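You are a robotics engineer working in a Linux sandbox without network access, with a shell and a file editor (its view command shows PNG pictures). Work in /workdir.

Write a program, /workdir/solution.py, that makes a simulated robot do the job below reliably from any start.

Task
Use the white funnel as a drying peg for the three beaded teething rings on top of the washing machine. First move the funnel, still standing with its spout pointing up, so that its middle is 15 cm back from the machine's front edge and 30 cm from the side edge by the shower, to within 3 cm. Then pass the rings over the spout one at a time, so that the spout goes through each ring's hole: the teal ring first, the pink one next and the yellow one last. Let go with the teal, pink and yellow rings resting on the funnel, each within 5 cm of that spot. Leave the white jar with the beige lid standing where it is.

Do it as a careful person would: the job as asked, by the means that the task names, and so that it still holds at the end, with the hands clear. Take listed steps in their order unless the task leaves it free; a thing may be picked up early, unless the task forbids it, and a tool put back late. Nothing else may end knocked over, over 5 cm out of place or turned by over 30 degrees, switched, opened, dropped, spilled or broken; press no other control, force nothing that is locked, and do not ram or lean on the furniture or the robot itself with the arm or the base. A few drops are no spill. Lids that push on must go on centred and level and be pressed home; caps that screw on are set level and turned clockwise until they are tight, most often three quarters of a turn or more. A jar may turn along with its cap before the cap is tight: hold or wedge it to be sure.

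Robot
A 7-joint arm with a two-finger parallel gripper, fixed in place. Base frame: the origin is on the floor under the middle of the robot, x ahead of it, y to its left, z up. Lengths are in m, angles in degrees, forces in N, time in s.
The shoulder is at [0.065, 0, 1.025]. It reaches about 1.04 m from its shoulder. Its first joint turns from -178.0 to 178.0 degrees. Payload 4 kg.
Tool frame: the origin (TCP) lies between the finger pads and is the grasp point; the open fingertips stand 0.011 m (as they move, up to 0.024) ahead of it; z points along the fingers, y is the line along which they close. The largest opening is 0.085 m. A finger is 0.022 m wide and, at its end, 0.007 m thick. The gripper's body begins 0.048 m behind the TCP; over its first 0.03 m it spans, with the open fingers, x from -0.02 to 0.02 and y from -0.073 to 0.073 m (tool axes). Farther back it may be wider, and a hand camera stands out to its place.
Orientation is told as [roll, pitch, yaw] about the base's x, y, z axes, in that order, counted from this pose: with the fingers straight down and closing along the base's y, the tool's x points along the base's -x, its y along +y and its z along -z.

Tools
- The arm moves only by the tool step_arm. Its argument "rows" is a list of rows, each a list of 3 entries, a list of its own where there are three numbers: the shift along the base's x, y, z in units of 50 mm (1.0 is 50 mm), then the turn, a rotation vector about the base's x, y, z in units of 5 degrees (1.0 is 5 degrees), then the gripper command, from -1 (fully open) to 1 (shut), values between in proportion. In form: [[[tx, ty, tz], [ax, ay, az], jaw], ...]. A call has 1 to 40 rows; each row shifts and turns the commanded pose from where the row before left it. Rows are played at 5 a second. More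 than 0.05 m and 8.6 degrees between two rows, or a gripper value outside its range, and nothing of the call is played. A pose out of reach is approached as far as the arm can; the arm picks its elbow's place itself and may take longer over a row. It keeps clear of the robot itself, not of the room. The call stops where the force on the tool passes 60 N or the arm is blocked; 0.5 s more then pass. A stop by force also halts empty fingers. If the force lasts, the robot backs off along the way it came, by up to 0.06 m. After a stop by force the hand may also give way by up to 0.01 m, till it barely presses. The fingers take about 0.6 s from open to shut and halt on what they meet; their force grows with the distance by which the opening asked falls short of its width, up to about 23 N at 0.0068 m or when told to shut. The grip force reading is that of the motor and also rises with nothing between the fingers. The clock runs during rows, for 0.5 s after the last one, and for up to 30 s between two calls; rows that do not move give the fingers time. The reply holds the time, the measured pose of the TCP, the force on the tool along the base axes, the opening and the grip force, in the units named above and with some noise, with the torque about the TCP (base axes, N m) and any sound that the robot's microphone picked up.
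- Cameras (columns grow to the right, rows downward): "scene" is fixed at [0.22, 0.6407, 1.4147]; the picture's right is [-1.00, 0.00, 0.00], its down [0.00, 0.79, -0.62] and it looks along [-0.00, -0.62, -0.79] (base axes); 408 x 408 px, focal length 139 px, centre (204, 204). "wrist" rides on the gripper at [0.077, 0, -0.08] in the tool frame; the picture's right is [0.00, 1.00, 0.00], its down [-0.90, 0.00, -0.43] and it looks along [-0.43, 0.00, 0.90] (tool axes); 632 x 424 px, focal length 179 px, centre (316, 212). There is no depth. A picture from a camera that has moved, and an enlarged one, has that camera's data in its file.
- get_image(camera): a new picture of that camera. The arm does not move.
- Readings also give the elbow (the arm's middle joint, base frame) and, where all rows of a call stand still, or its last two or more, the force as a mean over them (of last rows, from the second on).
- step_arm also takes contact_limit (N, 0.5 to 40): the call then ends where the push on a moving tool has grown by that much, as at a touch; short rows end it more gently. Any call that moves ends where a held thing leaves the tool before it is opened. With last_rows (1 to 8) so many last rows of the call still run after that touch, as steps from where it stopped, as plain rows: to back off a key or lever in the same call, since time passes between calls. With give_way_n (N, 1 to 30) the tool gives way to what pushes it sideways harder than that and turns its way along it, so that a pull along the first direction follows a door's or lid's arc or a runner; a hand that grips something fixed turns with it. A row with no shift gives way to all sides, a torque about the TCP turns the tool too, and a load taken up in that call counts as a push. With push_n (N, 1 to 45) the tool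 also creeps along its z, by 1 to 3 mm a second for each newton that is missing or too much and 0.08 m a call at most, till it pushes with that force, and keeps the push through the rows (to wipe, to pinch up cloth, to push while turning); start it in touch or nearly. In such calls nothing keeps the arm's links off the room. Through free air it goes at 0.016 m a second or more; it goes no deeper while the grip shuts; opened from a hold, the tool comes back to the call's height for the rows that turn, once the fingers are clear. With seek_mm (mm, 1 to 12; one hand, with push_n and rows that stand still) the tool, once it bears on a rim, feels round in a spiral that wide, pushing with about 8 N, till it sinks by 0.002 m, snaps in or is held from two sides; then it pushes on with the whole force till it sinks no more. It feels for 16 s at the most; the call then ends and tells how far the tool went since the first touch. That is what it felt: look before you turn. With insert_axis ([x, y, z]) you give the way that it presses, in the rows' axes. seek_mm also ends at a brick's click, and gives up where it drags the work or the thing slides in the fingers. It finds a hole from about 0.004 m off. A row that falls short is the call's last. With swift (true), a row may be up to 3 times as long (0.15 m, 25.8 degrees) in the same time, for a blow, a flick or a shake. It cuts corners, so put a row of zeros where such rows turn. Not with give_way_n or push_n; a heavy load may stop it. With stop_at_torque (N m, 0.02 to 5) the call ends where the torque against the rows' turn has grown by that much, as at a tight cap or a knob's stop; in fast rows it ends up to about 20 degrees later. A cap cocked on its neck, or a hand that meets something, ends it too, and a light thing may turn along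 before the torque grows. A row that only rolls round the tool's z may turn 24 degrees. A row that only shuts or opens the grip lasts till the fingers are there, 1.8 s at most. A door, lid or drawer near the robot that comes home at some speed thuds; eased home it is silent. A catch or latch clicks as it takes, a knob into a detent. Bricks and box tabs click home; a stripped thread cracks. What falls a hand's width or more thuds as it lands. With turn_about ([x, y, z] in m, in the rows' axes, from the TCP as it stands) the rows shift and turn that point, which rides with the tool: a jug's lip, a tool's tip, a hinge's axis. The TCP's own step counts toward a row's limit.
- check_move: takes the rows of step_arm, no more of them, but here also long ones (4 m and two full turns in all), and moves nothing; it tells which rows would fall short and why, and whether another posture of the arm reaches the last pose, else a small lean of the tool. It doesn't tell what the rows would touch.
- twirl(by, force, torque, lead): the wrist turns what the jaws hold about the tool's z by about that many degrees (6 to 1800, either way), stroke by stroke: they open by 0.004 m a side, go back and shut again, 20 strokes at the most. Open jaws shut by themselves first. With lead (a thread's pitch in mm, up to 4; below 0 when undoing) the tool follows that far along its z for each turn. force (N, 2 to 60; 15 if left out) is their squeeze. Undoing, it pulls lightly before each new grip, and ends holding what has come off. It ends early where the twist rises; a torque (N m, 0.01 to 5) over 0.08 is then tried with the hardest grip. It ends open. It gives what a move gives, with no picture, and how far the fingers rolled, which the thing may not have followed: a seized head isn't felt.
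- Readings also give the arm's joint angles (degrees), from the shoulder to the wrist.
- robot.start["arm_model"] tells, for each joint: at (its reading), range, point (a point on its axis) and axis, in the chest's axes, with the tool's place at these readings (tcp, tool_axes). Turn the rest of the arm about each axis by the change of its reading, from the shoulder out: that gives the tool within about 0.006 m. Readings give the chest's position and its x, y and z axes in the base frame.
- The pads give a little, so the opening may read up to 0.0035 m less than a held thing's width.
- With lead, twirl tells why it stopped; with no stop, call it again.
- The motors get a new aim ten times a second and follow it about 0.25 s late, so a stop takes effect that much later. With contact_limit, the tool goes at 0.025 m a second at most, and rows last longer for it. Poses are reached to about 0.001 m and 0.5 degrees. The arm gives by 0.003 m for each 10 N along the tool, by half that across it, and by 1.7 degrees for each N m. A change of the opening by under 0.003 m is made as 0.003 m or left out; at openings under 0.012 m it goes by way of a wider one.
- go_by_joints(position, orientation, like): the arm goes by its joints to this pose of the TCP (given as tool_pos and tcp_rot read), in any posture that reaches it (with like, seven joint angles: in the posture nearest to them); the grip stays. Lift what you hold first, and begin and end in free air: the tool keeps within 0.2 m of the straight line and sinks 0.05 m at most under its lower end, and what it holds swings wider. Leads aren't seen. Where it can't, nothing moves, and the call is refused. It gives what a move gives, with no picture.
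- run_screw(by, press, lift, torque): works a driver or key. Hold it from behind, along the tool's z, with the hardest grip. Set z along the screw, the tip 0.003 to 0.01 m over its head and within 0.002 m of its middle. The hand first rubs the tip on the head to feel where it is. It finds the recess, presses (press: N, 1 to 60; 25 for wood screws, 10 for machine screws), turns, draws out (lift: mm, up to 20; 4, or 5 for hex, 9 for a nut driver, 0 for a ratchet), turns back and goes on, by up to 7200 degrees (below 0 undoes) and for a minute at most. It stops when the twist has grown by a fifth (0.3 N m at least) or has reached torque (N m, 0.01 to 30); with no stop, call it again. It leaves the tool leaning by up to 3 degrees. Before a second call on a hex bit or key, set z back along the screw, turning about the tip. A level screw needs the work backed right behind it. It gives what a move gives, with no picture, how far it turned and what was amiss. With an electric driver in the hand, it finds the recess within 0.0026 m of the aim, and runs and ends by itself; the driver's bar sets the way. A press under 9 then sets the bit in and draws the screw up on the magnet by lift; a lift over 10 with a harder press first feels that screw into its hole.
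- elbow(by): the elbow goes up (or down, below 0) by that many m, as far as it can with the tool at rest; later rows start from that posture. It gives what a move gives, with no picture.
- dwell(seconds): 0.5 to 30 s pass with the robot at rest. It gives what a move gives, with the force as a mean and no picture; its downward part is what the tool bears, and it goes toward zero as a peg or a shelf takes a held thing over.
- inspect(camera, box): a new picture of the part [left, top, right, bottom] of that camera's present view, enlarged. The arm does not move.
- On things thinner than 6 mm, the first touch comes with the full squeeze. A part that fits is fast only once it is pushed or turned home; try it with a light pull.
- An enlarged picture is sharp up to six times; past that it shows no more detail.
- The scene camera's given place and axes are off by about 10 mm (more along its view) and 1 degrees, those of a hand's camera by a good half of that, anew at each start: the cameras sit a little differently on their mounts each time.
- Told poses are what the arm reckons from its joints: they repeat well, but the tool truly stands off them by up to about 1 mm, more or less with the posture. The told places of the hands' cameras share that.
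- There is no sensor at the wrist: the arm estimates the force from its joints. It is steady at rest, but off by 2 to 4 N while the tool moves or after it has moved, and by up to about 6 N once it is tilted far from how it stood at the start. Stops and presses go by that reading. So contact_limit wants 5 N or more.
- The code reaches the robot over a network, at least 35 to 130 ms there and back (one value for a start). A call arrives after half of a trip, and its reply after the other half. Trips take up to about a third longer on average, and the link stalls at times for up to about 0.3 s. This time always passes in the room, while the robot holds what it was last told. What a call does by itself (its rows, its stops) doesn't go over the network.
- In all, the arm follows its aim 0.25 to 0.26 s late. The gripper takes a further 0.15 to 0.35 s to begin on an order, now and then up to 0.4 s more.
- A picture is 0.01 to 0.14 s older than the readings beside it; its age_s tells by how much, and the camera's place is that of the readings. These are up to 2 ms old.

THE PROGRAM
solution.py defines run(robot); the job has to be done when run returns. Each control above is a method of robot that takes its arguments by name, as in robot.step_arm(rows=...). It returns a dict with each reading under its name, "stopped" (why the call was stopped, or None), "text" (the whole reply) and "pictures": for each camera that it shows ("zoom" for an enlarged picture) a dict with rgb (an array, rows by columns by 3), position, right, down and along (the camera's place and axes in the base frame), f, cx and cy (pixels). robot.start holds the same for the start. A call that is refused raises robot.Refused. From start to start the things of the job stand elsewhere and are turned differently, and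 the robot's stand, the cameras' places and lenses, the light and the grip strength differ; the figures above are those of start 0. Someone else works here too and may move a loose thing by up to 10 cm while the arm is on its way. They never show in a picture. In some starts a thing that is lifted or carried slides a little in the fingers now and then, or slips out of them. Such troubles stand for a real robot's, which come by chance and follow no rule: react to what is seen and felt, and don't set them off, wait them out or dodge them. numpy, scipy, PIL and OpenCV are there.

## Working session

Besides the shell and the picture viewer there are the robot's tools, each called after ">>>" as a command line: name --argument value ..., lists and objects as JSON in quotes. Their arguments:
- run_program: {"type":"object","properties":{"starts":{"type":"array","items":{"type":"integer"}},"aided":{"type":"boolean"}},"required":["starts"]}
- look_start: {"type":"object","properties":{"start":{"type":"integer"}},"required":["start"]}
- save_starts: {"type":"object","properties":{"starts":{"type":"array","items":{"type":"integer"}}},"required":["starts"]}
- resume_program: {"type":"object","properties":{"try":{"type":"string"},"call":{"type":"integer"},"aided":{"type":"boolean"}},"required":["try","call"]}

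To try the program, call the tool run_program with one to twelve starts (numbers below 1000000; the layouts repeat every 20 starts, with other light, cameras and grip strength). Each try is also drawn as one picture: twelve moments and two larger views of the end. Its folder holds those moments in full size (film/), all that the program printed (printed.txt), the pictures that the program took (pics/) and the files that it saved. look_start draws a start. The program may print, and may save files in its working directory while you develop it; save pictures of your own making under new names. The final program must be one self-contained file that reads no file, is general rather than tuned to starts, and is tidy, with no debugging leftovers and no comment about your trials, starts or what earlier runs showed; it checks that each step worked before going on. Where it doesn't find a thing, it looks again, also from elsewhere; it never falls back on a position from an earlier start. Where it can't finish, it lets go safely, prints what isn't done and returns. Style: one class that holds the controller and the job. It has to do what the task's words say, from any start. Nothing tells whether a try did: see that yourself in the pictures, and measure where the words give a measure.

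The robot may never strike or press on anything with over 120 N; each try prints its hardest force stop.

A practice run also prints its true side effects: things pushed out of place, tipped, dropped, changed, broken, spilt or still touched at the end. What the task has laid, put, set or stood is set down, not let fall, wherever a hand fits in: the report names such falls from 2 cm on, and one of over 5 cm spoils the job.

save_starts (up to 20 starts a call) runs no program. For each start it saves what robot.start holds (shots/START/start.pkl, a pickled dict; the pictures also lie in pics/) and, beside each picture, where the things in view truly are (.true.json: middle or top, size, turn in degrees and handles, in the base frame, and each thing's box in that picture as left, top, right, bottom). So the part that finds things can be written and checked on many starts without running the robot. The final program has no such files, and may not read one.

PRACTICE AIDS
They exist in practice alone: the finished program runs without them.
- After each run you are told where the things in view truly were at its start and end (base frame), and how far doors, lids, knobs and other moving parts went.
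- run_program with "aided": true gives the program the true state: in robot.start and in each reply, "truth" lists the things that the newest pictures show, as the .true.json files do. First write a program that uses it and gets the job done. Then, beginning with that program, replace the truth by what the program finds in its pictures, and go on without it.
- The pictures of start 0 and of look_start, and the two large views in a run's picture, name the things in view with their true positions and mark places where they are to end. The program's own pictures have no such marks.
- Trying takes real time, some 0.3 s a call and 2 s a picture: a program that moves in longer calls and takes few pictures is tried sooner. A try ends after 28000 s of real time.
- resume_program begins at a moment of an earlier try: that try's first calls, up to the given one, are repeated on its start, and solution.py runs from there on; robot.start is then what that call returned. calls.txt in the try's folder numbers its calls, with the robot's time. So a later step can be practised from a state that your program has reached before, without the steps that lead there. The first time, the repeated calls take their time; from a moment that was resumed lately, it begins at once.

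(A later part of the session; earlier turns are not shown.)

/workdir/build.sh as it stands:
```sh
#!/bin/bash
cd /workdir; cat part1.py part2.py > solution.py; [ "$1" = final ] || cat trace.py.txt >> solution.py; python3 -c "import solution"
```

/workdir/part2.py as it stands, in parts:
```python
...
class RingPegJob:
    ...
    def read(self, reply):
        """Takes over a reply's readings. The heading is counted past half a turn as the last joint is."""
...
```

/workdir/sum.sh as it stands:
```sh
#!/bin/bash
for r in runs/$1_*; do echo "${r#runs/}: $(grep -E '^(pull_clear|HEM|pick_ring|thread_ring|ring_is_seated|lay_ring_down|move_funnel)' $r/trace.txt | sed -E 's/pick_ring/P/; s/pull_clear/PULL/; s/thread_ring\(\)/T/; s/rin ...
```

>>> run_program --starts '[620,621,622,623,625,626,627,629,631,632,635,639]'

```text
start 620: the program ran to its end; ended at 315 s after 219 calls; force stops 0; side effects: none; picture: runs/056_start620/film.png
truly, at the start (base frame, m): funnel middle [0.614, 0.384, 0.912], turned -44.0 degrees; washer top top [0.5, 0.363, 0.85], turned -45.0 degrees; teething ring middle [0.317, 0.477, 0.858], turned 135.0 degrees; teething ring middle [0.416, 0.607, 0.858], turned -176.0 degrees; teething ring middle [0.382, 0.327, 0.858], turned -45.0 degrees; scent bead jar middle [0.69, 0.246, 0.917], turned -112.0 degrees; washer program dial middle [0.377, 0.24, 0.783], turned to 0.0 degrees (shut 0.0, open 310.0); jar lid middle [0.69, 0.246, 0.991], turned -112.0 degrees; washer temperature button middle [0.484, 0.156, 0.758], slid to -0.0 (shut 0.0, open 0.003); washer start button middle [0.564, 0.076, 0.758], slid to -0.0 (shut 0.0, open 0.003)
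truly, at the end (base frame, m): funnel middle [0.498, 0.36, 0.912], turned -44.0 degrees; teething ring middle [0.498, 0.36, 0.918], turned 3.0 degrees; teething ring middle [0.498, 0.36, 0.935], turned 150.0 degrees; teething ring middle [0.498, 0.361, 0.952], turned -152.0 degrees; scent bead jar middle [0.69, 0.246, 0.917], turned -112.0 degrees; jar lid middle [0.69, 0.246, 0.991], turned -112.0 degrees; washer program dial middle [0.377, 0.24, 0.783], turned to 0.0 degrees (shut 0.0, open 310.0); toilet roll middle [0.712, 0.542, 1.172], turned -25.0 degrees; toilet roll middle [0.609, 0.636, 1.172], turned -72.0 degrees
truly, parts that move: washer program dial turns from 0 (shut) to 310 (open) degrees: 0 at the start, 0 to 0 on the way, 0 at the end; washer temperature button slides from 0 (shut) to 3 (open) mm: -0 at the start, -0 to -0 on the way, -0 at the end; washer start button slides from 0 (shut) to 3 (open) mm: -0 at the start, -0 to -0 on the way, -0 at the end; detergent drawer slides from 0 (shut) to 170 (open) mm: 0 at the start, 0 to 0 on the way, 0 at the end; washer door turns from 0 (shut) to 125 (open) degrees: 0 at the start, 0 to 0 on the way, 0 at the end
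Done: the funnel is 1 mm from its spot and bears the rings in the order teal, pink, yellow.

start 621: the program ran to its end; ended at 316 s after 223 calls; force stops 0; side effects: none; picture: runs/056_start621/film.png
truly, at the start (base frame, m): funnel middle [0.559, 0.198, 0.912], turned 141.0 degrees; washer top top [0.535, 0.327, 0.85], turned -45.0 degrees; teething ring middle [0.309, 0.388, 0.858], turned -50.0 degrees; teething ring middle [0.406, 0.559, 0.858], turned -53.0 degrees; teething ring middle [0.434, 0.385, 0.858], turned 55.0 degrees; scent bead jar middle [0.669, 0.11, 0.917], turned -36.0 degrees; detergent drawer middle [0.337, 0.429, 0.764], slid to 0.0 (shut 0.0, open 0.17)
truly, at the end (base frame, m): funnel middle [0.534, 0.325, 0.912], turned 141.0 degrees; teething ring middle [0.533, 0.326, 0.918], turned -173.0 degrees; teething ring middle [0.534, 0.325, 0.935], turned 128.0 degrees; teething ring middle [0.533, 0.326, 0.952], turned -33.0 degrees; scent bead jar middle [0.669, 0.11, 0.917], turned -36.0 degrees; jar lid middle [0.669, 0.11, 0.991], turned -36.0 degrees; washer program dial middle [0.412, 0.205, 0.783], turned to 0.0 degrees (shut 0.0, open 310.0); toilet roll middle [0.748, 0.506, 1.172], turned -25.0 degrees; toilet roll middle [0.644, 0.6, 1.172], turned -72.0 degrees
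truly, parts that move: detergent drawer slides from 0 (shut) to 170 (open) mm: 0 at the start, 0 to 0 on the way, 0 at the end; washer program dial turns from 0 (shut) to 310 (open) degrees: 0 at the start, 0 to 0 on the way, 0 at the end; washer door turns from 0 (shut) to 125 (open) degrees: 0 at the start, 0 to 0 on the way, 0 at the end
Done: the funnel is 1 mm from its spot and bears the rings in the order teal, pink, yellow.

start 622: the program ran to its end; ended at 316 s after 211 calls; force stops 0; side effects: none; picture: runs/056_start622/film.png
truly, at the start (base frame, m): funnel middle [0.621, 0.137, 0.912], turned -142.0 degrees; washer top top [0.465, 0.327, 0.85], turned -45.0 degrees; teething ring middle [0.242, 0.423, 0.858], turned 59.0 degrees; teething ring middle [0.332, 0.543, 0.858], turned -113.0 degrees; teething ring middle [0.334, 0.371, 0.858], turned 70.0 degrees; scent bead jar middle [0.709, 0.229, 0.917], turned -50.0 degrees; washer program dial middle [0.342, 0.205, 0.783], turned to 0.0 degrees (shut 0.0, open 310.0); jar lid middle [0.709, 0.229, 0.991], turned -50.0 degrees
truly, at the end (base frame, m): funnel middle [0.461, 0.323, 0.912], turned -141.0 degrees; teething ring middle [0.461, 0.324, 0.919], turned -119.0 degrees; teething ring middle [0.461, 0.324, 0.936], turned 122.0 degrees; teething ring middle [0.459, 0.324, 0.953], turned -53.0 degrees; scent bead jar middle [0.709, 0.229, 0.917], turned -50.0 degrees; washer program dial middle [0.342, 0.205, 0.783], turned to 0.0 degrees (shut 0.0, open 310.0); jar lid middle [0.709, 0.229, 0.991], turned -50.0 degrees; toilet roll middle [0.677, 0.506, 1.172], turned -25.0 degrees; toilet roll middle [0.573, 0.6, 1.172], turned -72.0 degrees
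truly, parts that move: washer program dial turns from 0 (shut) to 310 (open) degrees: 0 at the start, 0 to 0 on the way, 0 at the end; detergent drawer slides from 0 (shut) to 170 (open) mm: 0 at the start, 0 to 0 on the way, 0 at the end; washer door turns from 0 (shut) to 125 (open) degrees: 0 at the start, 0 to 0 on the way, 0 at the end
Done: the funnel is 1 mm from its spot and bears the rings in the order teal, pink, yellow.

start 623: the program ran to its end; ended at 309 s after 209 calls; force stops 0; side effects: none; picture: runs/056_start623/film.png
truly, at the start (base frame, m): funnel middle [0.508, 0.291, 0.912], turned -126.0 degrees; washer top top [0.5, 0.363, 0.85], turned -45.0 degrees; teething ring middle [0.292, 0.496, 0.858], turned -176.0 degrees; teething ring middle [0.472, 0.559, 0.858], turned -29.0 degrees; teething ring middle [0.39, 0.433, 0.858], turned -25.0 degrees; scent bead jar middle [0.684, 0.325, 0.917], turned 9.0 degrees; washer temperature button middle [0.484, 0.156, 0.758], slid to -0.0 (shut 0.0, open 0.003); washer start button middle [0.564, 0.076, 0.758], slid to -0.0 (shut 0.0, open 0.003); washer program dial middle [0.377, 0.24, 0.783], turned to 0.0 degrees (shut 0.0, open 310.0)
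truly, at the end (base frame, m): funnel middle [0.499, 0.359, 0.912], turned -126.0 degrees; teething ring middle [0.499, 0.361, 0.919], turned 59.0 degrees; teething ring middle [0.501, 0.358, 0.936], turned -116.0 degrees; teething ring middle [0.498, 0.359, 0.953], turned -116.0 degrees; scent bead jar middle [0.684, 0.325, 0.917], turned 9.0 degrees; jar lid middle [0.684, 0.325, 0.991], turned 9.0 degrees; washer program dial middle [0.377, 0.24, 0.783], turned to 0.0 degrees (shut 0.0, open 310.0); toilet roll middle [0.712, 0.542, 1.172], turned -25.0 degrees; toilet roll middle [0.609, 0.636, 1.172], turned -72.0 degrees
truly, parts that move: washer temperature button slides from 0 (shut) to 3 (open) mm: -0 at the start, -0 to -0 on the way, -0 at the end; washer start button slides from 0 (shut) to 3 (open) mm: -0 at the start, -0 to -0 on the way, -0 at the end; washer program dial turns from 0 (shut) to 310 (open) degrees: 0 at the start, 0 to 0 on the way, 0 at the end; detergent drawer slides from 0 (shut) to 170 (open) mm: 0 at the start, 0 to 0 on the way, 0 at the end; washer drum turns from 0 (shut) to 360 (open) degrees: -0 at the start, -0 to -0 on the way, -0 at the end; washer door turns from 0 (shut) to 125 (open) degrees: 0 at the start, 0 to 0 on the way, 0 at the end
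Done: the funnel is 1 mm from its spot and bears the rings in the order teal, pink, yellow.

start 625: the program ran to its end; ended at 317 s after 212 calls; force stops 0; side effects: none; picture: runs/056_start625/film.png
truly, at the start (base frame, m): funnel middle [0.577, 0.129, 0.912], turned 139.0 degrees; washer top top [0.465, 0.327, 0.85], turned -45.0 degrees; teething ring middle [0.228, 0.459, 0.858], turned -63.0 degrees; teething ring middle [0.315, 0.528, 0.858], turned 29.0 degrees; teething ring middle [0.296, 0.356, 0.858], turned 177.0 degrees; scent bead jar middle [0.631, 0.289, 0.917], turned 37.0 degrees; washer program dial middle [0.342, 0.205, 0.783], turned to 0.0 degrees (shut 0.0, open 310.0); jar lid middle [0.631, 0.289, 0.991], turned 37.0 degrees
truly, at the end (base frame, m): funnel middle [0.462, 0.325, 0.912], turned 138.0 degrees; teething ring middle [0.462, 0.326, 0.918], turned -178.0 degrees; teething ring middle [0.461, 0.326, 0.935], turned -74.0 degrees; teething ring middle [0.461, 0.326, 0.952], turned 63.0 degrees; scent bead jar middle [0.631, 0.289, 0.917], turned 37.0 degrees; jar lid middle [0.631, 0.289, 0.991], turned 37.0 degrees; washer program dial middle [0.342, 0.205, 0.783], turned to 0.0 degrees (shut 0.0, open 310.0); toilet roll middle [0.677, 0.506, 1.172], turned -25.0 degrees; toilet roll middle [0.573, 0.6, 1.172], turned -72.0 degrees
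truly, parts that move: washer program dial turns from 0 (shut) to 310 (open) degrees: 0 at the start, 0 to 0 on the way, 0 at the end; washer door turns from 0 (shut) to 125 (open) degrees: 0 at the start, 0 to 0 on the way, 0 at the end
Done: the funnel is 1 mm from its spot and bears the rings in the order teal, pink, yellow.

start 626: the program ran to its end; ended at 298 s after 205 calls; force stops 0; side effects: none; picture: runs/056_start626/film.png
truly, at the start (base frame, m): funnel middle [0.416, 0.179, 0.912], turned 141.0 degrees; washer top top [0.394, 0.327, 0.85], turned -45.0 degrees; teething ring middle [0.206, 0.467, 0.858], turned -47.0 degrees; teething ring middle [0.35, 0.559, 0.858], turned -2.0 degrees; teething ring middle [0.264, 0.372, 0.858], turned -93.0 degrees; scent bead jar middle [0.6, 0.264, 0.917], turned 102.0 degrees; detergent drawer middle [0.196, 0.429, 0.764], slid to 0.0 (shut 0.0, open 0.17); washer program dial middle [0.271, 0.205, 0.783], turned to 0.0 degrees (shut 0.0, open 310.0)
truly, at the end (base frame, m): funnel middle [0.39, 0.324, 0.912], turned 142.0 degrees; teething ring middle [0.389, 0.325, 0.918], turned -173.0 degrees; teething ring middle [0.39, 0.324, 0.935], turned -180.0 degrees; teething ring middle [0.39, 0.324, 0.952], turned 143.0 degrees; scent bead jar middle [0.6, 0.264, 0.917], turned 102.0 degrees; jar lid middle [0.6, 0.264, 0.991], turned 102.0 degrees; washer program dial middle [0.271, 0.205, 0.783], turned to 0.0 degrees (shut 0.0, open 310.0); toilet roll middle [0.606, 0.506, 1.172], turned -25.0 degrees; toilet roll middle [0.503, 0.6, 1.172], turned -72.0 degrees
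truly, parts that move: detergent drawer slides from 0 (shut) to 170 (open) mm: 0 at the start, 0 to 0 on the way, 0 at the end; washer program dial turns from 0 (shut) to 310 (open) degrees: 0 at the start, 0 to 0 on the way, 0 at the end; washer door turns from 0 (shut) to 125 (open) degrees: 0 at the start, 0 to 0 on the way, 0 at the end
Done: the funnel is 1 mm from its spot and bears the rings in the order teal, pink, yellow.

start 627: the program ran to its end; ended at 314 s after 214 calls; force stops 0; side effects: none; picture: runs/056_start627/film.png
truly, at the start (base frame, m): funnel middle [0.651, 0.183, 0.912], turned -141.0 degrees; washer top top [0.5, 0.363, 0.85], turned -45.0 degrees; teething ring middle [0.271, 0.493, 0.858], turned 129.0 degrees; teething ring middle [0.406, 0.498, 0.858], turned -78.0 degrees; teething ring middle [0.338, 0.373, 0.858], turned 157.0 degrees; scent bead jar middle [0.714, 0.324, 0.917], turned -38.0 degrees; washer program dial middle [0.377, 0.24, 0.783], turned to 0.0 degrees (shut 0.0, open 310.0); detergent drawer middle [0.302, 0.464, 0.764], slid to 0.0 (shut 0.0, open 0.17)
truly, at the end (base frame, m): funnel middle [0.497, 0.36, 0.912], turned -141.0 degrees; washer top top [0.5, 0.363, 0.85], turned -45.0 degrees; teething ring middle [0.497, 0.36, 0.919], turned 2.0 degrees; teething ring middle [0.497, 0.36, 0.936], turned -177.0 degrees; teething ring middle [0.497, 0.361, 0.953], turned 49.0 degrees; scent bead jar middle [0.714, 0.324, 0.917], turned -38.0 degrees; jar lid middle [0.714, 0.324, 0.991], turned -38.0 degrees; washer program dial middle [0.377, 0.24, 0.783], turned to 0.0 degrees (shut 0.0, open 310.0); toilet roll middle [0.712, 0.542, 1.172], turned -25.0 degrees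; toilet roll middle [0.609, 0.636, 1.172], turned -72.0 degrees
truly, parts that move: washer program dial turns from 0 (shut) to 310 (open) degrees: 0 at the start, 0 to 0 on the way, 0 at the end; detergent drawer slides from 0 (shut) to 170 (open) mm: 0 at the start, 0 to 0 on the way, 0 at the end; washer door turns from 0 (shut) to 125 (open) degrees: 0 at the start, 0 to 0 on the way, 0 at the end
Done: the funnel is 1 mm from its spot and bears the rings in the order teal, pink, yellow.

start 629: the program ran to its end; ended at 344 s after 241 calls; force stops 0; side effects: none; picture: runs/056_start629/film.png
truly, at the start (base frame, m): funnel middle [0.489, 0.183, 0.912], turned 138.0 degrees; washer top top [0.429, 0.292, 0.85], turned -45.0 degrees; teething ring middle [0.246, 0.438, 0.858], turned -156.0 degrees; teething ring middle [0.391, 0.476, 0.858], turned -9.0 degrees; teething ring middle [0.345, 0.383, 0.858], turned 131.0 degrees; scent bead jar middle [0.629, 0.132, 0.917], turned 138.0 degrees; toilet roll middle [0.538, 0.565, 1.172], turned -72.0 degrees
truly, at the end (base frame, m): funnel middle [0.428, 0.29, 0.912], turned 136.0 degrees; washer top top [0.429, 0.292, 0.85], turned -45.0 degrees; teething ring middle [0.427, 0.291, 0.918], turned 62.0 degrees; teething ring middle [0.428, 0.291, 0.935], turned -117.0 degrees; teething ring middle [0.428, 0.292, 0.952], turned -26.0 degrees; scent bead jar middle [0.629, 0.132, 0.917], turned 138.0 degrees; jar lid middle [0.629, 0.132, 0.991], turned 138.0 degrees; washer program dial middle [0.306, 0.169, 0.783], turned to 0.0 degrees (shut 0.0, open 310.0); toilet roll middle [0.642, 0.471, 1.172], turned -25.0 degrees; toilet roll middle [0.538, 0.565, 1.172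], turned -72.0 degrees
truly, parts that move: washer program dial turns from 0 (shut) to 310 (open) degrees: 0 at the start, 0 to 0 on the way, 0 at the end; detergent drawer slides from 0 (shut) to 170 (open) mm: 0 at the start, 0 to 0 on the way, 0 at the end
Done: the funnel is 2 mm from its spot and bears the rings in the order teal, pink, yellow.

start 631: the program ran to its end; ended at 302 s after 210 calls; force stops 0; side effects: none; picture: runs/056_start631/film.png
truly, at the start (base frame, m): funnel middle [0.438, 0.262, 0.912], turned -42.0 degrees; washer top top [0.465, 0.327, 0.85], turned -45.0 degrees; teething ring middle [0.266, 0.484, 0.858], turned 89.0 degrees; teething ring middle [0.363, 0.562, 0.858], turned 31.0 degrees; teething ring middle [0.345, 0.39, 0.858], turned 29.0 degrees; scent bead jar middle [0.56, 0.134, 0.917], turned -63.0 degrees
truly, at the end (base frame, m): funnel middle [0.462, 0.324, 0.912], turned -42.0 degrees; teething ring middle [0.46, 0.326, 0.919], turned -47.0 degrees; teething ring middle [0.462, 0.323, 0.936], turned -55.0 degrees; teething ring middle [0.462, 0.323, 0.953], turned -54.0 degrees; scent bead jar middle [0.56, 0.134, 0.917], turned -63.0 degrees; jar lid middle [0.56, 0.134, 0.991], turned -63.0 degrees; washer program dial middle [0.342, 0.205, 0.783], turned to 0.0 degrees (shut 0.0, open 310.0); toilet roll middle [0.677, 0.506, 1.172], turned -25.0 degrees; toilet roll middle [0.573, 0.6, 1.172], turned -72.0 degrees
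truly, parts that move: washer program dial turns from 0 (shut) to 310 (open) degrees: 0 at the start, 0 to 0 on the way, 0 at the end; detergent drawer slides from 0 (shut) to 170 (open) mm: 0 at the start, 0 to 0 on the way, 0 at the end; washer door turns from 0 (shut) to 125 (open) degrees: 0 at the start, 0 to 0 on the way, 0 at the end
Done: the funnel is 1 mm from its spot and bears the rings in the order teal, pink, yellow.

start 632: the program ran to its end; ended at 305 s after 211 calls; force stops 0; side effects: none; picture: runs/056_start632/film.png
truly, at the start (base frame, m): funnel middle [0.646, 0.122, 0.912], turned 134.0 degrees; washer top top [0.5, 0.292, 0.85], turned -45.0 degrees; teething ring middle [0.274, 0.423, 0.858], turned 165.0 degrees; teething ring middle [0.441, 0.396, 0.858], turned 124.0 degrees; teething ring middle [0.361, 0.279, 0.858], turned 141.0 degrees; scent bead jar middle [0.606, 0.352, 0.917], turned 48.0 degrees; jar lid middle [0.606, 0.352, 0.991], turned 48.0 degrees; washer program dial middle [0.377, 0.169, 0.783], turned to 0.0 degrees (shut 0.0, open 310.0); detergent drawer middle [0.302, 0.393, 0.764], slid to 0.0 (shut 0.0, open 0.17); toilet roll middle [0.712, 0.471, 1.172], turned -25.0 degrees
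truly, at the end (base frame, m): funnel middle [0.498, 0.29, 0.912], turned 133.0 degrees; washer top top [0.5, 0.292, 0.85], turned -45.0 degrees; teething ring middle [0.497, 0.291, 0.918], turned 89.0 degrees; teething ring middle [0.497, 0.29, 0.935], turned 53.0 degrees; teething ring middle [0.497, 0.291, 0.952], turned 49.0 degrees; scent bead jar middle [0.606, 0.352, 0.917], turned 48.0 degrees; jar lid middle [0.606, 0.352, 0.991], turned 48.0 degrees; washer program dial middle [0.377, 0.169, 0.783], turned to 0.0 degrees (shut 0.0, open 310.0); toilet roll middle [0.712, 0.471, 1.172], turned -25.0 degrees; toilet roll middle [0.609, 0.565, 1.172], turned -72.0 degrees
truly, parts that move: washer program dial turns from 0 (shut) to 310 (open) degrees: 0 at the start, 0 to 0 on the way, 0 at the end; detergent drawer slides from 0 (shut) to 170 (open) mm: 0 at the start, 0 to 0 on the way, 0 at the end; washer door turns from 0 (shut) to 125 (open) degrees: 0 at the start, 0 to 0 on the way, 0 at the end
Done: the funnel is 1 mm from its spot and bears the rings in the order teal, pink, yellow.

start 635: the program ran to its end; ended at 225 s after 168 calls; force stops 0; side effects: none; picture: runs/056_start635/film.png
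truly, at the start (base frame, m): funnel middle [0.505, 0.204, 0.912], turned 44.0 degrees; washer top top [0.394, 0.327, 0.85], turned -45.0 degrees; teething ring middle [0.181, 0.433, 0.858], turned -106.0 degrees; teething ring middle [0.255, 0.544, 0.858], turned -175.0 degrees; teething ring middle [0.297, 0.269, 0.858], turned 147.0 degrees; scent bead jar middle [0.508, 0.382, 0.917], turned 41.0 degrees; jar lid middle [0.508, 0.382, 0.991], turned 41.0 degrees; washer temperature button middle [0.378, 0.12, 0.758], slid to -0.0 (shut 0.0, open 0.003); washer program dial middle [0.271, 0.205, 0.783], turned to 0.0 degrees (shut 0.0, open 310.0)
truly, at the end (base frame, m): funnel middle [0.392, 0.323, 0.912], turned 44.0 degrees; teething ring middle [0.392, 0.323, 0.918], turned 143.0 degrees; teething ring middle [0.392, 0.323, 0.935], turned 81.0 degrees; teething ring middle [0.392, 0.323, 0.953], turned 56.0 degrees; scent bead jar middle [0.508, 0.382, 0.917], turned 41.0 degrees; jar lid middle [0.508, 0.382, 0.991], turned 41.0 degrees; washer program dial middle [0.271, 0.205, 0.783], turned to 0.0 degrees (shut 0.0, open 310.0); toilet roll middle [0.606, 0.506, 1.172], turned -25.0 degrees; toilet roll middle [0.503, 0.6, 1.172], turned -72.0 degrees
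truly, parts that move: washer temperature button slides from 0 (shut) to 3 (open) mm: -0 at the start, -0 to -0 on the way, -0 at the end; washer program dial turns from 0 (shut) to 310 (open) degrees: 0 at the start, 0 to 0 on the way, 0 at the end; detergent drawer slides from 0 (shut) to 170 (open) mm: 0 at the start, 0 to 0 on the way, 0 at the end; washer door turns from 0 (shut) to 125 (open) degrees: 0 at the start, 0 to 0 on the way, 0 at the end
Done: the funnel is 1 mm from its spot and bears the rings in the order teal, pink, yellow.

start 639: the program ran to its end; ended at 313 s after 218 calls; force stops 0; side effects: none; picture: runs/056_start639/film.png
truly, at the start (base frame, m): funnel middle [0.626, 0.289, 0.912], turned -49.0 degrees; washer top top [0.535, 0.327, 0.85], turned -45.0 degrees; teething ring middle [0.311, 0.414, 0.858], turned 86.0 degrees; teething ring middle [0.423, 0.593, 0.858], turned 22.0 degrees; teething ring middle [0.405, 0.465, 0.858], turned 119.0 degrees; scent bead jar middle [0.748, 0.235, 0.917], turned 53.0 degrees
truly, at the end (base frame, m): funnel middle [0.532, 0.324, 0.912], turned -49.0 degrees; teething ring middle [0.531, 0.326, 0.918], turned -35.0 degrees; teething ring middle [0.532, 0.325, 0.935], turned -53.0 degrees; teething ring middle [0.532, 0.326, 0.952], turned 7.0 degrees; scent bead jar middle [0.748, 0.235, 0.917], turned 53.0 degrees; jar lid middle [0.748, 0.235, 0.991], turned 53.0 degrees; washer program dial middle [0.412, 0.205, 0.783], turned to 0.0 degrees (shut 0.0, open 310.0)
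truly, parts that move: washer program dial turns from 0 (shut) to 310 (open) degrees: 0 at the start, 0 to 0 on the way, 0 at the end; detergent drawer slides from 0 (shut) to 170 (open) mm: 0 at the start, 0 to 0 on the way, 0 at the end
Done: the funnel is 0 mm from its spot and bears the rings in the order teal, pink, yellow.
```

```bash
cd /workdir; ./sum.sh 056 | sed -E 's/#[0-9]+ z0.8[78][0-9]* w0.0[56][0-9]* left;//g; s/the force on the tool changed[^;]*/TOUCH/g'; python3 - <<'E'
import glob,re
for f in sorted(glob.glob('/workdir/runs/056_*/trace.txt')):
    F=[max(abs(float(x)) for x in m.split(',')) for m in re.findall(r' F\[([^]]*)\]',open(f).read())]
    print(f.split('/')[3],'max force',max(F),end='; ')
E
echo; for s in 620 629 635; do grep -B4 -E '^pull_clear' runs/056_start$s/trace.txt | sed -E 's/ j=.*\]//' | cut -c1-150; done
```

```text
056_start620: F F Pt T St PULLp HEM pink to [0.11, 0.31] jar 0.061 PULLp Pp! Pp T Sp PULLy HEM yellow to [-0.21, 0.31] jar 0.353 PULLy Py! Py T Sy  | 
056_start621: F Pt T St PULLp HEM pink to [-0.19, 0.31] jar 0.400 PULLp Pp! Pp! Pp T Sp PULLy HEM yellow to [-0.09, 0.31] jar 0.313 PULLy Py! Py T Sy  | 
056_start622: F Pt T St PULLp HEM pink to [-0.11, 0.31] jar 0.272 PULLp Pp! Pp T Sp PULLy HEM yellow to [-0.17, 0.31] jar 0.332 PULLy Py! Py T Sy  | 
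056_start623: F Pt T St PULLp HEM pink to [-0.05, 0.31] jar 0.128 PULLp Pp! Pp T Sp PULLy HEM yellow to [-0.17, 0.31] jar 0.244 PULLy Py! Py T Sy  | 
056_start625: F Pt T St PULLp HEM pink to [-0.11, 0.31] jar 0.177 PULLp Pp! Pp T Sp PULLy HEM yellow to [-0.19, 0.31] jar 0.255 PULLy Py! Py T Sy  | 
056_start626: F Pt T St PULLp HEM pink to [-0.21, 0.31] jar 0.319 Pp T! Sp! Pp T Sp PULLy HEM yellow to [-0.09, 0.31] jar 0.201 PULLy Py! Py T Sy  | #88 z0.9052 w0.0 left;#137 z1.0062 w0.0853 the arm was blocked (arm near the robot's body); ;#138 z0.9854 w0.0853 the arm was blocked (arm near the robot's body); ;
056_start627: F Pt T St PULLp HEM pink to [-0.19, 0.31] jar 0.288 PULLp Pp! Pp T Sp PULLy HEM yellow to [-0.25, 0.31] jar 0.348 PULLy Py! Py T Sy  | 
056_start629: F Pt T St PULLp HEM pink to [-0.17, 0.31] jar 0.356 PULLp Pp! Pp T Sp PULLy HEM yellow to [-0.25, 0.31] jar 0.434 PULLy Py! Py T! Sy! Py T Sy  | #23 z0.9667 w0.0168 TOUCH;#24 z0.9667 w0.0168 TOUCH;#198 z0.9061 w0.0139 left;
056_start631: F Pt T St PULLp HEM pink to [-0.09, 0.31] jar 0.285 PULLp Pp! Pp T Sp PULLy HEM yellow to [-0.17, 0.31] jar 0.352 PULLy Py! Py T Sy  | #1 z1.1561 w0.0852  ["out of reach, approached as far as the arm can: ;
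056_start632: F Pt T St PULLp HEM pink to [-0.07, 0.31] jar 0.026 PULLp Pp! Pp T Sp PULLy HEM yellow to [-0.19, 0.31] jar 0.140 PULLy Py! Py T Sy  | 
056_start635: F Pt T St PULLp HEM pink to [-0.13, 0.31] jar 0.095 PULLp Pp! Pp T Sp Py T Sy  | 
056_start639: F F Pt T St PULLp HEM pink to [0.07, 0.31] jar 0.077 PULLp Pp! Pp T Sp PULLy HEM yellow to [-0.19, 0.31] jar 0.327 PULLy Py! Py T Sy  | 
056_start620 max force 5.0; 056_start621 max force 4.0; 056_start622 max force 7.7; 056_start623 max force 3.9; 056_start625 max force 5.5; 056_start626 max force 6.6; 056_start627 max force 4.5; 056_start629 max force 6.1; 056_start631 max force 5.2; 056_start632 max force 4.8; 056_start635 max force 7.3; 056_start639 max force 4.7; 
#83 t=119.0 n=2 [0.4118, 0.6073, 0.8754] [-0.4, 40.3, -162.0] F[0.8, 2.2, 3.9] w=0.0432 g=42.6  
#84 t=120.1 n=3 [0.4121, 0.6071, 0.8754] [-0.4, 40.3, -162.0] F[1.1, 2.5, 4.1] w=0.0432 g=42.2  
grip_ring(pink, 17.87, 40) -> True
#85 t=126.7 n=30 [0.6822, 0.3908, 0.8766] [0.3, 40.0, -162.1] F[1.7, -0.5, 0.9] w=0.0428 g=41.7  
pull_clear(pink) -> None
--
#105 t=155.0 n=2 [0.6812, 0.3909, 0.8754] [-0.1, 39.9, -156.0] F[1.0, 0.8, 2.5] w=0.0432 g=39.4  
#106 t=156.1 n=3 [0.6815, 0.3919, 0.8754] [-0.1, 39.9, -156.0] F[1.2, 0.1, 1.2] w=0.0428 g=40.0  
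grip_ring(pink, 24.04, 40) -> True
#107 t=158.1 n=7 [0.6275, 0.3501, 0.8766] [-0.1, 39.9, -155.9] F[0.5, 1.8, -0.5] w=0.0428 g=39.9  
pull_clear(pink) -> None
--
#158 t=227.7 n=2 [0.3783, 0.3259, 0.8754] [0.0, 40.2, -155.1] F[1.4, 0.1, 3.8] w=0.0439 g=41.8  
#159 t=228.9 n=3 [0.3783, 0.3258, 0.8755] [0.1, 40.2, -155.1] F[1.2, -0.1, 3.8] w=0.0432 g=39.1  
grip_ring(yellow, 25.13, 40) -> True
#160 t=234.8 n=27 [0.4577, 0.6187, 0.876] [0.1, 40.0, -154.6] F[-0.1, 0.6, 0.0] w=0.0432 g=38.9  
pull_clear(yellow) -> None
--
#178 t=261.1 n=2 [0.4584, 0.6173, 0.8755] [0.1, 39.9, -122.2] F[-0.1, 0.3, 3.9] w=0.05 g=39.7  
#179 t=262.2 n=3 [0.4584, 0.6173, 0.8756] [0.1, 39.9, -122.2] F[0.1, 1.4, 3.6] w=0.0497 g=38.8  
grip_ring(yellow, 57.74, 40) -> True
#180 t=264.2 n=7 [0.4182, 0.5626, 0.8752] [0.0, 39.9, -122.2] F[1.8, 0.3, 2.1] w=0.0497 g=39.0  
pull_clear(yellow) -> None
#75 t=107.2 n=3 [0.3892, 0.4735, 0.8755] [-0.2, 40.2, -124.8] F[-0.3, 1.0, 2.6] w=0.0436 g=37.0  
#76 t=108.3 n=3 [0.3892, 0.4735, 0.8754] [-0.3, 40.2, -124.8] F[-0.4, 0.2, 2.8] w=0.0436 g=37.0  
grip_ring(pink, 55.69, 40) -> True
#77 t=110.1 n=6 [0.4187, 0.5187, 0.8756] [0.2, 39.9, -123.9] F[-0.4, 0.7, 0.5] w=0.0436 g=36.7  
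pull_clear(pink) -> None
--
#96 t=138.1 n=3 [0.4206, 0.522, 0.8761] [-0.2, 39.8, -121.9] F[-0.7, 1.4, 3.5] w=0.0436 g=36.8  
#97 t=139.3 n=3 [0.4206, 0.522, 0.8761] [-0.1, 39.8, -121.9] F[-1.6, 2.0, 3.3] w=0.0436 g=36.8  
grip_ring(pink, 58.25, 40) -> True
#98 t=141.4 n=8 [0.3424, 0.4993, 0.8757] [-0.1, 40.0, -121.6] F[-0.3, 2.8, 0.5] w=0.0432 g=36.6  
pull_clear(pink) -> None
--
#150 t=213.8 n=2 [0.3441, 0.3806, 0.8758] [0.3, 39.8, -121.1] F[-0.5, 1.4, 4.3] w=0.0446 g=34.3  
#151 t=215.0 n=3 [0.3438, 0.3803, 0.876] [0.1, 39.8, -121.2] F[-1.0, -0.3, 6.1] w=0.0439 g=35.5  
grip_ring(yellow, 58.97, 40) -> True
#152 t=219.2 n=18 [0.3634, 0.5749, 0.8761] [0.1, 39.7, -120.7] F[-1.4, 0.6, 1.3] w=0.0439 g=36.2  
pull_clear(yellow) -> None
--
#173 t=248.8 n=3 [0.3636, 0.5739, 0.8752] [0.4, 40.0, -118.1] F[-0.2, 1.8, 0.0] w=0.0432 g=36.6  
#174 t=249.9 n=3 [0.3636, 0.5739, 0.8753] [0.4, 40.0, -118.1] F[-0.2, 1.7, 0.1] w=0.0432 g=35.5  
grip_ring(yellow, 61.85, 40) -> True
#175 t=252.0 n=8 [0.3431, 0.5003, 0.8776] [0.0, 39.7, -117.9] F[-0.3, 2.8, 0.3] w=0.0432 g=36.3  
pull_clear(yellow) -> None
#73 t=101.2 n=2 [0.2539, 0.5404, 0.8753] [0.3, 39.5, -116.1] F[0.9, -0.9, 0.5] w=0.0432 g=36.6  
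#74 t=102.3 n=3 [0.254, 0.5405, 0.8758] [0.2, 39.5, -116.2] F[0.9, -1.0, 0.7] w=0.0432 g=36.0  
grip_ring(pink, 63.48, 40) -> True
#75 t=105.9 n=15 [0.4085, 0.5233, 0.8759] [0.0, 40.2, -116.4] F[1.5, -0.9, 1.0] w=0.0432 g=36.4  
pull_clear(pink) -> None
--
#93 t=132.2 n=2 [0.4105, 0.5243, 0.8755] [0.4, 39.8, -122.6] F[0.3, -2.5, 5.3] w=0.0452 g=35.4  
#94 t=133.3 n=3 [0.4107, 0.5242, 0.8755] [0.5, 39.9, -122.5] F[0.7, -2.9, 5.3] w=0.0452 g=34.2  
grip_ring(pink, 56.91, 40) -> True
#95 t=135.3 n=7 [0.369, 0.4691, 0.8759] [0.0, 39.8, -123.2] F[0.8, -0.4, 4.0] w=0.0447 g=32.9  
pull_clear(pink) -> None
```

```bash
cd /workdir; ./build.sh final; cp solution.py final_candidate2.py; wc -l solution.py; awk 'length>120' solution.py; grep -nE '_LOG|_Spy|open\(|trace|^class |truth' solution.py; python3 -m pyflakes solution.py 2>&1 | head; diff final_candidate.py solution.py
```

```text
1106 solution.py
442:class RingPegJob:
python3.13: No module named pyflakes
79a80
> PULLING_TILT = 40.0
84a86,88
> # The shapes that stand for the hand and for the things round it are generous by about this much.
> MODEL_SLACK = 0.005
> 
132c136
< def finger_depth(opening):
---
> def finger_depth(opening, tilt=TILT):
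134c138
<     return fingertip(opening) * np.cos(np.radians(TILT)) + 0.011 * np.sin(np.radians(TILT)) + 0.001
---
>     return fingertip(opening) * np.cos(np.radians(tilt)) + 0.011 * np.sin(np.radians(tilt)) + 0.001
513c517
<     def settle_at(self, position, heading):
---
>     def settle_at(self, position, heading, tilt=TILT):
516c520
<             if not self.move(position, heading, speed=0.06):
---
>             if not self.move(position, heading, tilt, speed=0.06):
522c526
<     def lower_to(self, position, heading):
---
>     def lower_to(self, position, heading, tilt=TILT):
524c528
<         return any(self.move(position, heading, speed=0.035, contact_limit=TOUCH) for _ in range(2))
---
>         return any(self.move(position, heading, tilt, speed=0.035, contact_limit=TOUCH) for _ in range(2))
559a564
>         It stays short of a pose that is too near the cabinet.
563a569
>         position = position + min(self.room(position, heading, FULL_OPENING, [], tilt), 0) * level(self.back)
607c613
<     def room(self, positions, heading, opening, ignore):
---
>     def room(self, positions, heading, opening, ignore, tilt=TILT):
610c616
<         centres = positions[..., None, :] + balls[:, :3] @ attitude(heading, TILT).T
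---
>         centres = positions[..., None, :] + balls[:, :3] @ attitude(heading, tilt).T
616c622
<     def best_heading(self, positions, opening, ignore, liked=None, normal=UP):
---
>     def best_heading(self, positions, opening, ignore, liked=None, normal=UP, tilt=TILT):
626c632
<             axes = attitude(heading, TILT)
---
>             axes = attitude(heading, tilt)
629c635
<             room = self.room(positions, heading, opening, ignore).min()
---
>             room = self.room(positions, heading, opening, ignore, tilt).min()
662c668,671
<         """A place with room for a ring, near the hand, well inside the edges and off the funnel's spot."""
---
>         """A place with room for a ring, near the hand, well inside the edges and off the funnel's spot.
> 
>         A ring that is not in the hand has to be able to slide there.
>         """
666c675,679
<         return places[np.argmax(np.minimum(gaps, 0.04) - 0.1 * apart(places, self.position))]
---
>         merit = np.minimum(gaps, 0.04) - 0.1 * apart(places, self.position)
>         if self.held != colour:
>             passing = self.gap_to_things(np.linspace(self.loose[colour], places, 30), RING_RADIUS, [colour])
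>             merit += 20 * np.minimum(passing.min(0) - min(passing[0, 0], 0.006), 0)
>         return places[np.argmax(merit)]
852c865
<     def ring_grip(self, centre, heading):
---
>     def ring_grip(self, centre, heading, tilt=TILT):
854c867
<         return centre + (finger_depth(2 * RING_RADIUS) - RING_HEIGHT / 2 + 0.002) * UP - 0.003 * level(heading)
---
>         return centre + (finger_depth(2 * RING_RADIUS, tilt) - RING_HEIGHT / 2 + 0.002) * UP - 0.003 * level(heading)
895a909,937
>     def grip_ring(self, colour, heading, tilt):
>         """Comes down on a ring, measures it from close by and shuts the fingers on it; True if they hold it."""
>         centre = self.loose[colour]
>         grip = self.ring_grip(centre, heading, tilt)
>         if not (self.move(at_height(grip, TRAVEL_Z), heading, tilt)
>                 and self.move(grip + 0.03 * UP, heading, tilt, speed=0.1)):
>             return False
>         if self.see_loose_ring(colour, 0.055) is None or apart(self.loose[colour], centre) > 0.008:
>             return False
>         grip = self.ring_grip(self.loose[colour], heading, tilt)
>         if not (self.settle_at(grip + 0.018 * UP, heading, tilt) and self.lower_to(grip, heading, tilt)):
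>             return False
>         self.held = colour
>         self.opening = RING_OPENING
>         self.pause()
>         self.opening = 0.0
>         self.move(grip + 0.004 * UP, heading, tilt)       # the fingertips swing down as they close
>         return self.set_opening(0.0) and self.holding()
> 
>     def pull_clear(self, colour):
>         """Slides a hemmed-in ring to a free place, with the hand tilted further so that it needs less room ahead."""
>         way, tilt = np.linspace(self.loose[colour], self.free_place(colour), 8), PULLING_TILT
>         heading = self.best_heading(self.ring_grip(way, self.back, tilt), FULL_OPENING, [colour], tilt=tilt)
>         grips = self.ring_grip(way, heading, tilt)
>         if self.room(grips, heading, FULL_OPENING, [colour], tilt).min() < -MODEL_SLACK:
>             raise RuntimeError(f"the hand has no room at the {colour} ring")
>         if self.travel(at_height(grips[-1], TRAVEL_Z), heading, tilt) and self.grip_ring(colour, heading, tilt):
>             self.move(grips[-1] + 0.005 * UP, heading, tilt, speed=0.06)
> 
909,925c951,954
<         grip = self.ring_grip(centre, heading)
<         if self.room(grip, heading, FULL_OPENING, [colour]) < -0.005:
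<             raise RuntimeError(f"the hand has no room at the {colour} ring")
<         if not (self.move(at_height(grip, TRAVEL_Z), heading) and self.move(grip + 0.03 * UP, heading, speed=0.1)):
<             return False
<         if self.see_loose_ring(colour, 0.055) is None or apart(self.loose[colour], centre) > 0.008:
<             return False
<         grip = self.ring_grip(self.loose[colour], heading)
<         if not (self.settle_at(grip + 0.018 * UP, heading) and self.lower_to(grip, heading)):
<             return False
<         self.held = colour
<         self.opening = RING_OPENING
<         self.pause()
<         self.opening = 0.0
<         self.move(grip + 0.004 * UP, heading)       # the fingertips swing down as they close
<         if self.set_opening(0.0) and self.holding():
<             self.move(grip + (RING_HEIGHT + 0.018) * UP, heading, speed=0.05)
---
>         if self.room(self.ring_grip(centre, heading), heading, FULL_OPENING, [colour]) < -MODEL_SLACK:
>             self.pull_clear(colour)
>         elif self.grip_ring(colour, heading, TILT):
>             self.move(self.position + (RING_HEIGHT + 0.014) * UP, heading, speed=0.05)
928c957,958
<         self.let_go()
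---
>         if self.held:
>             self.let_go()
```

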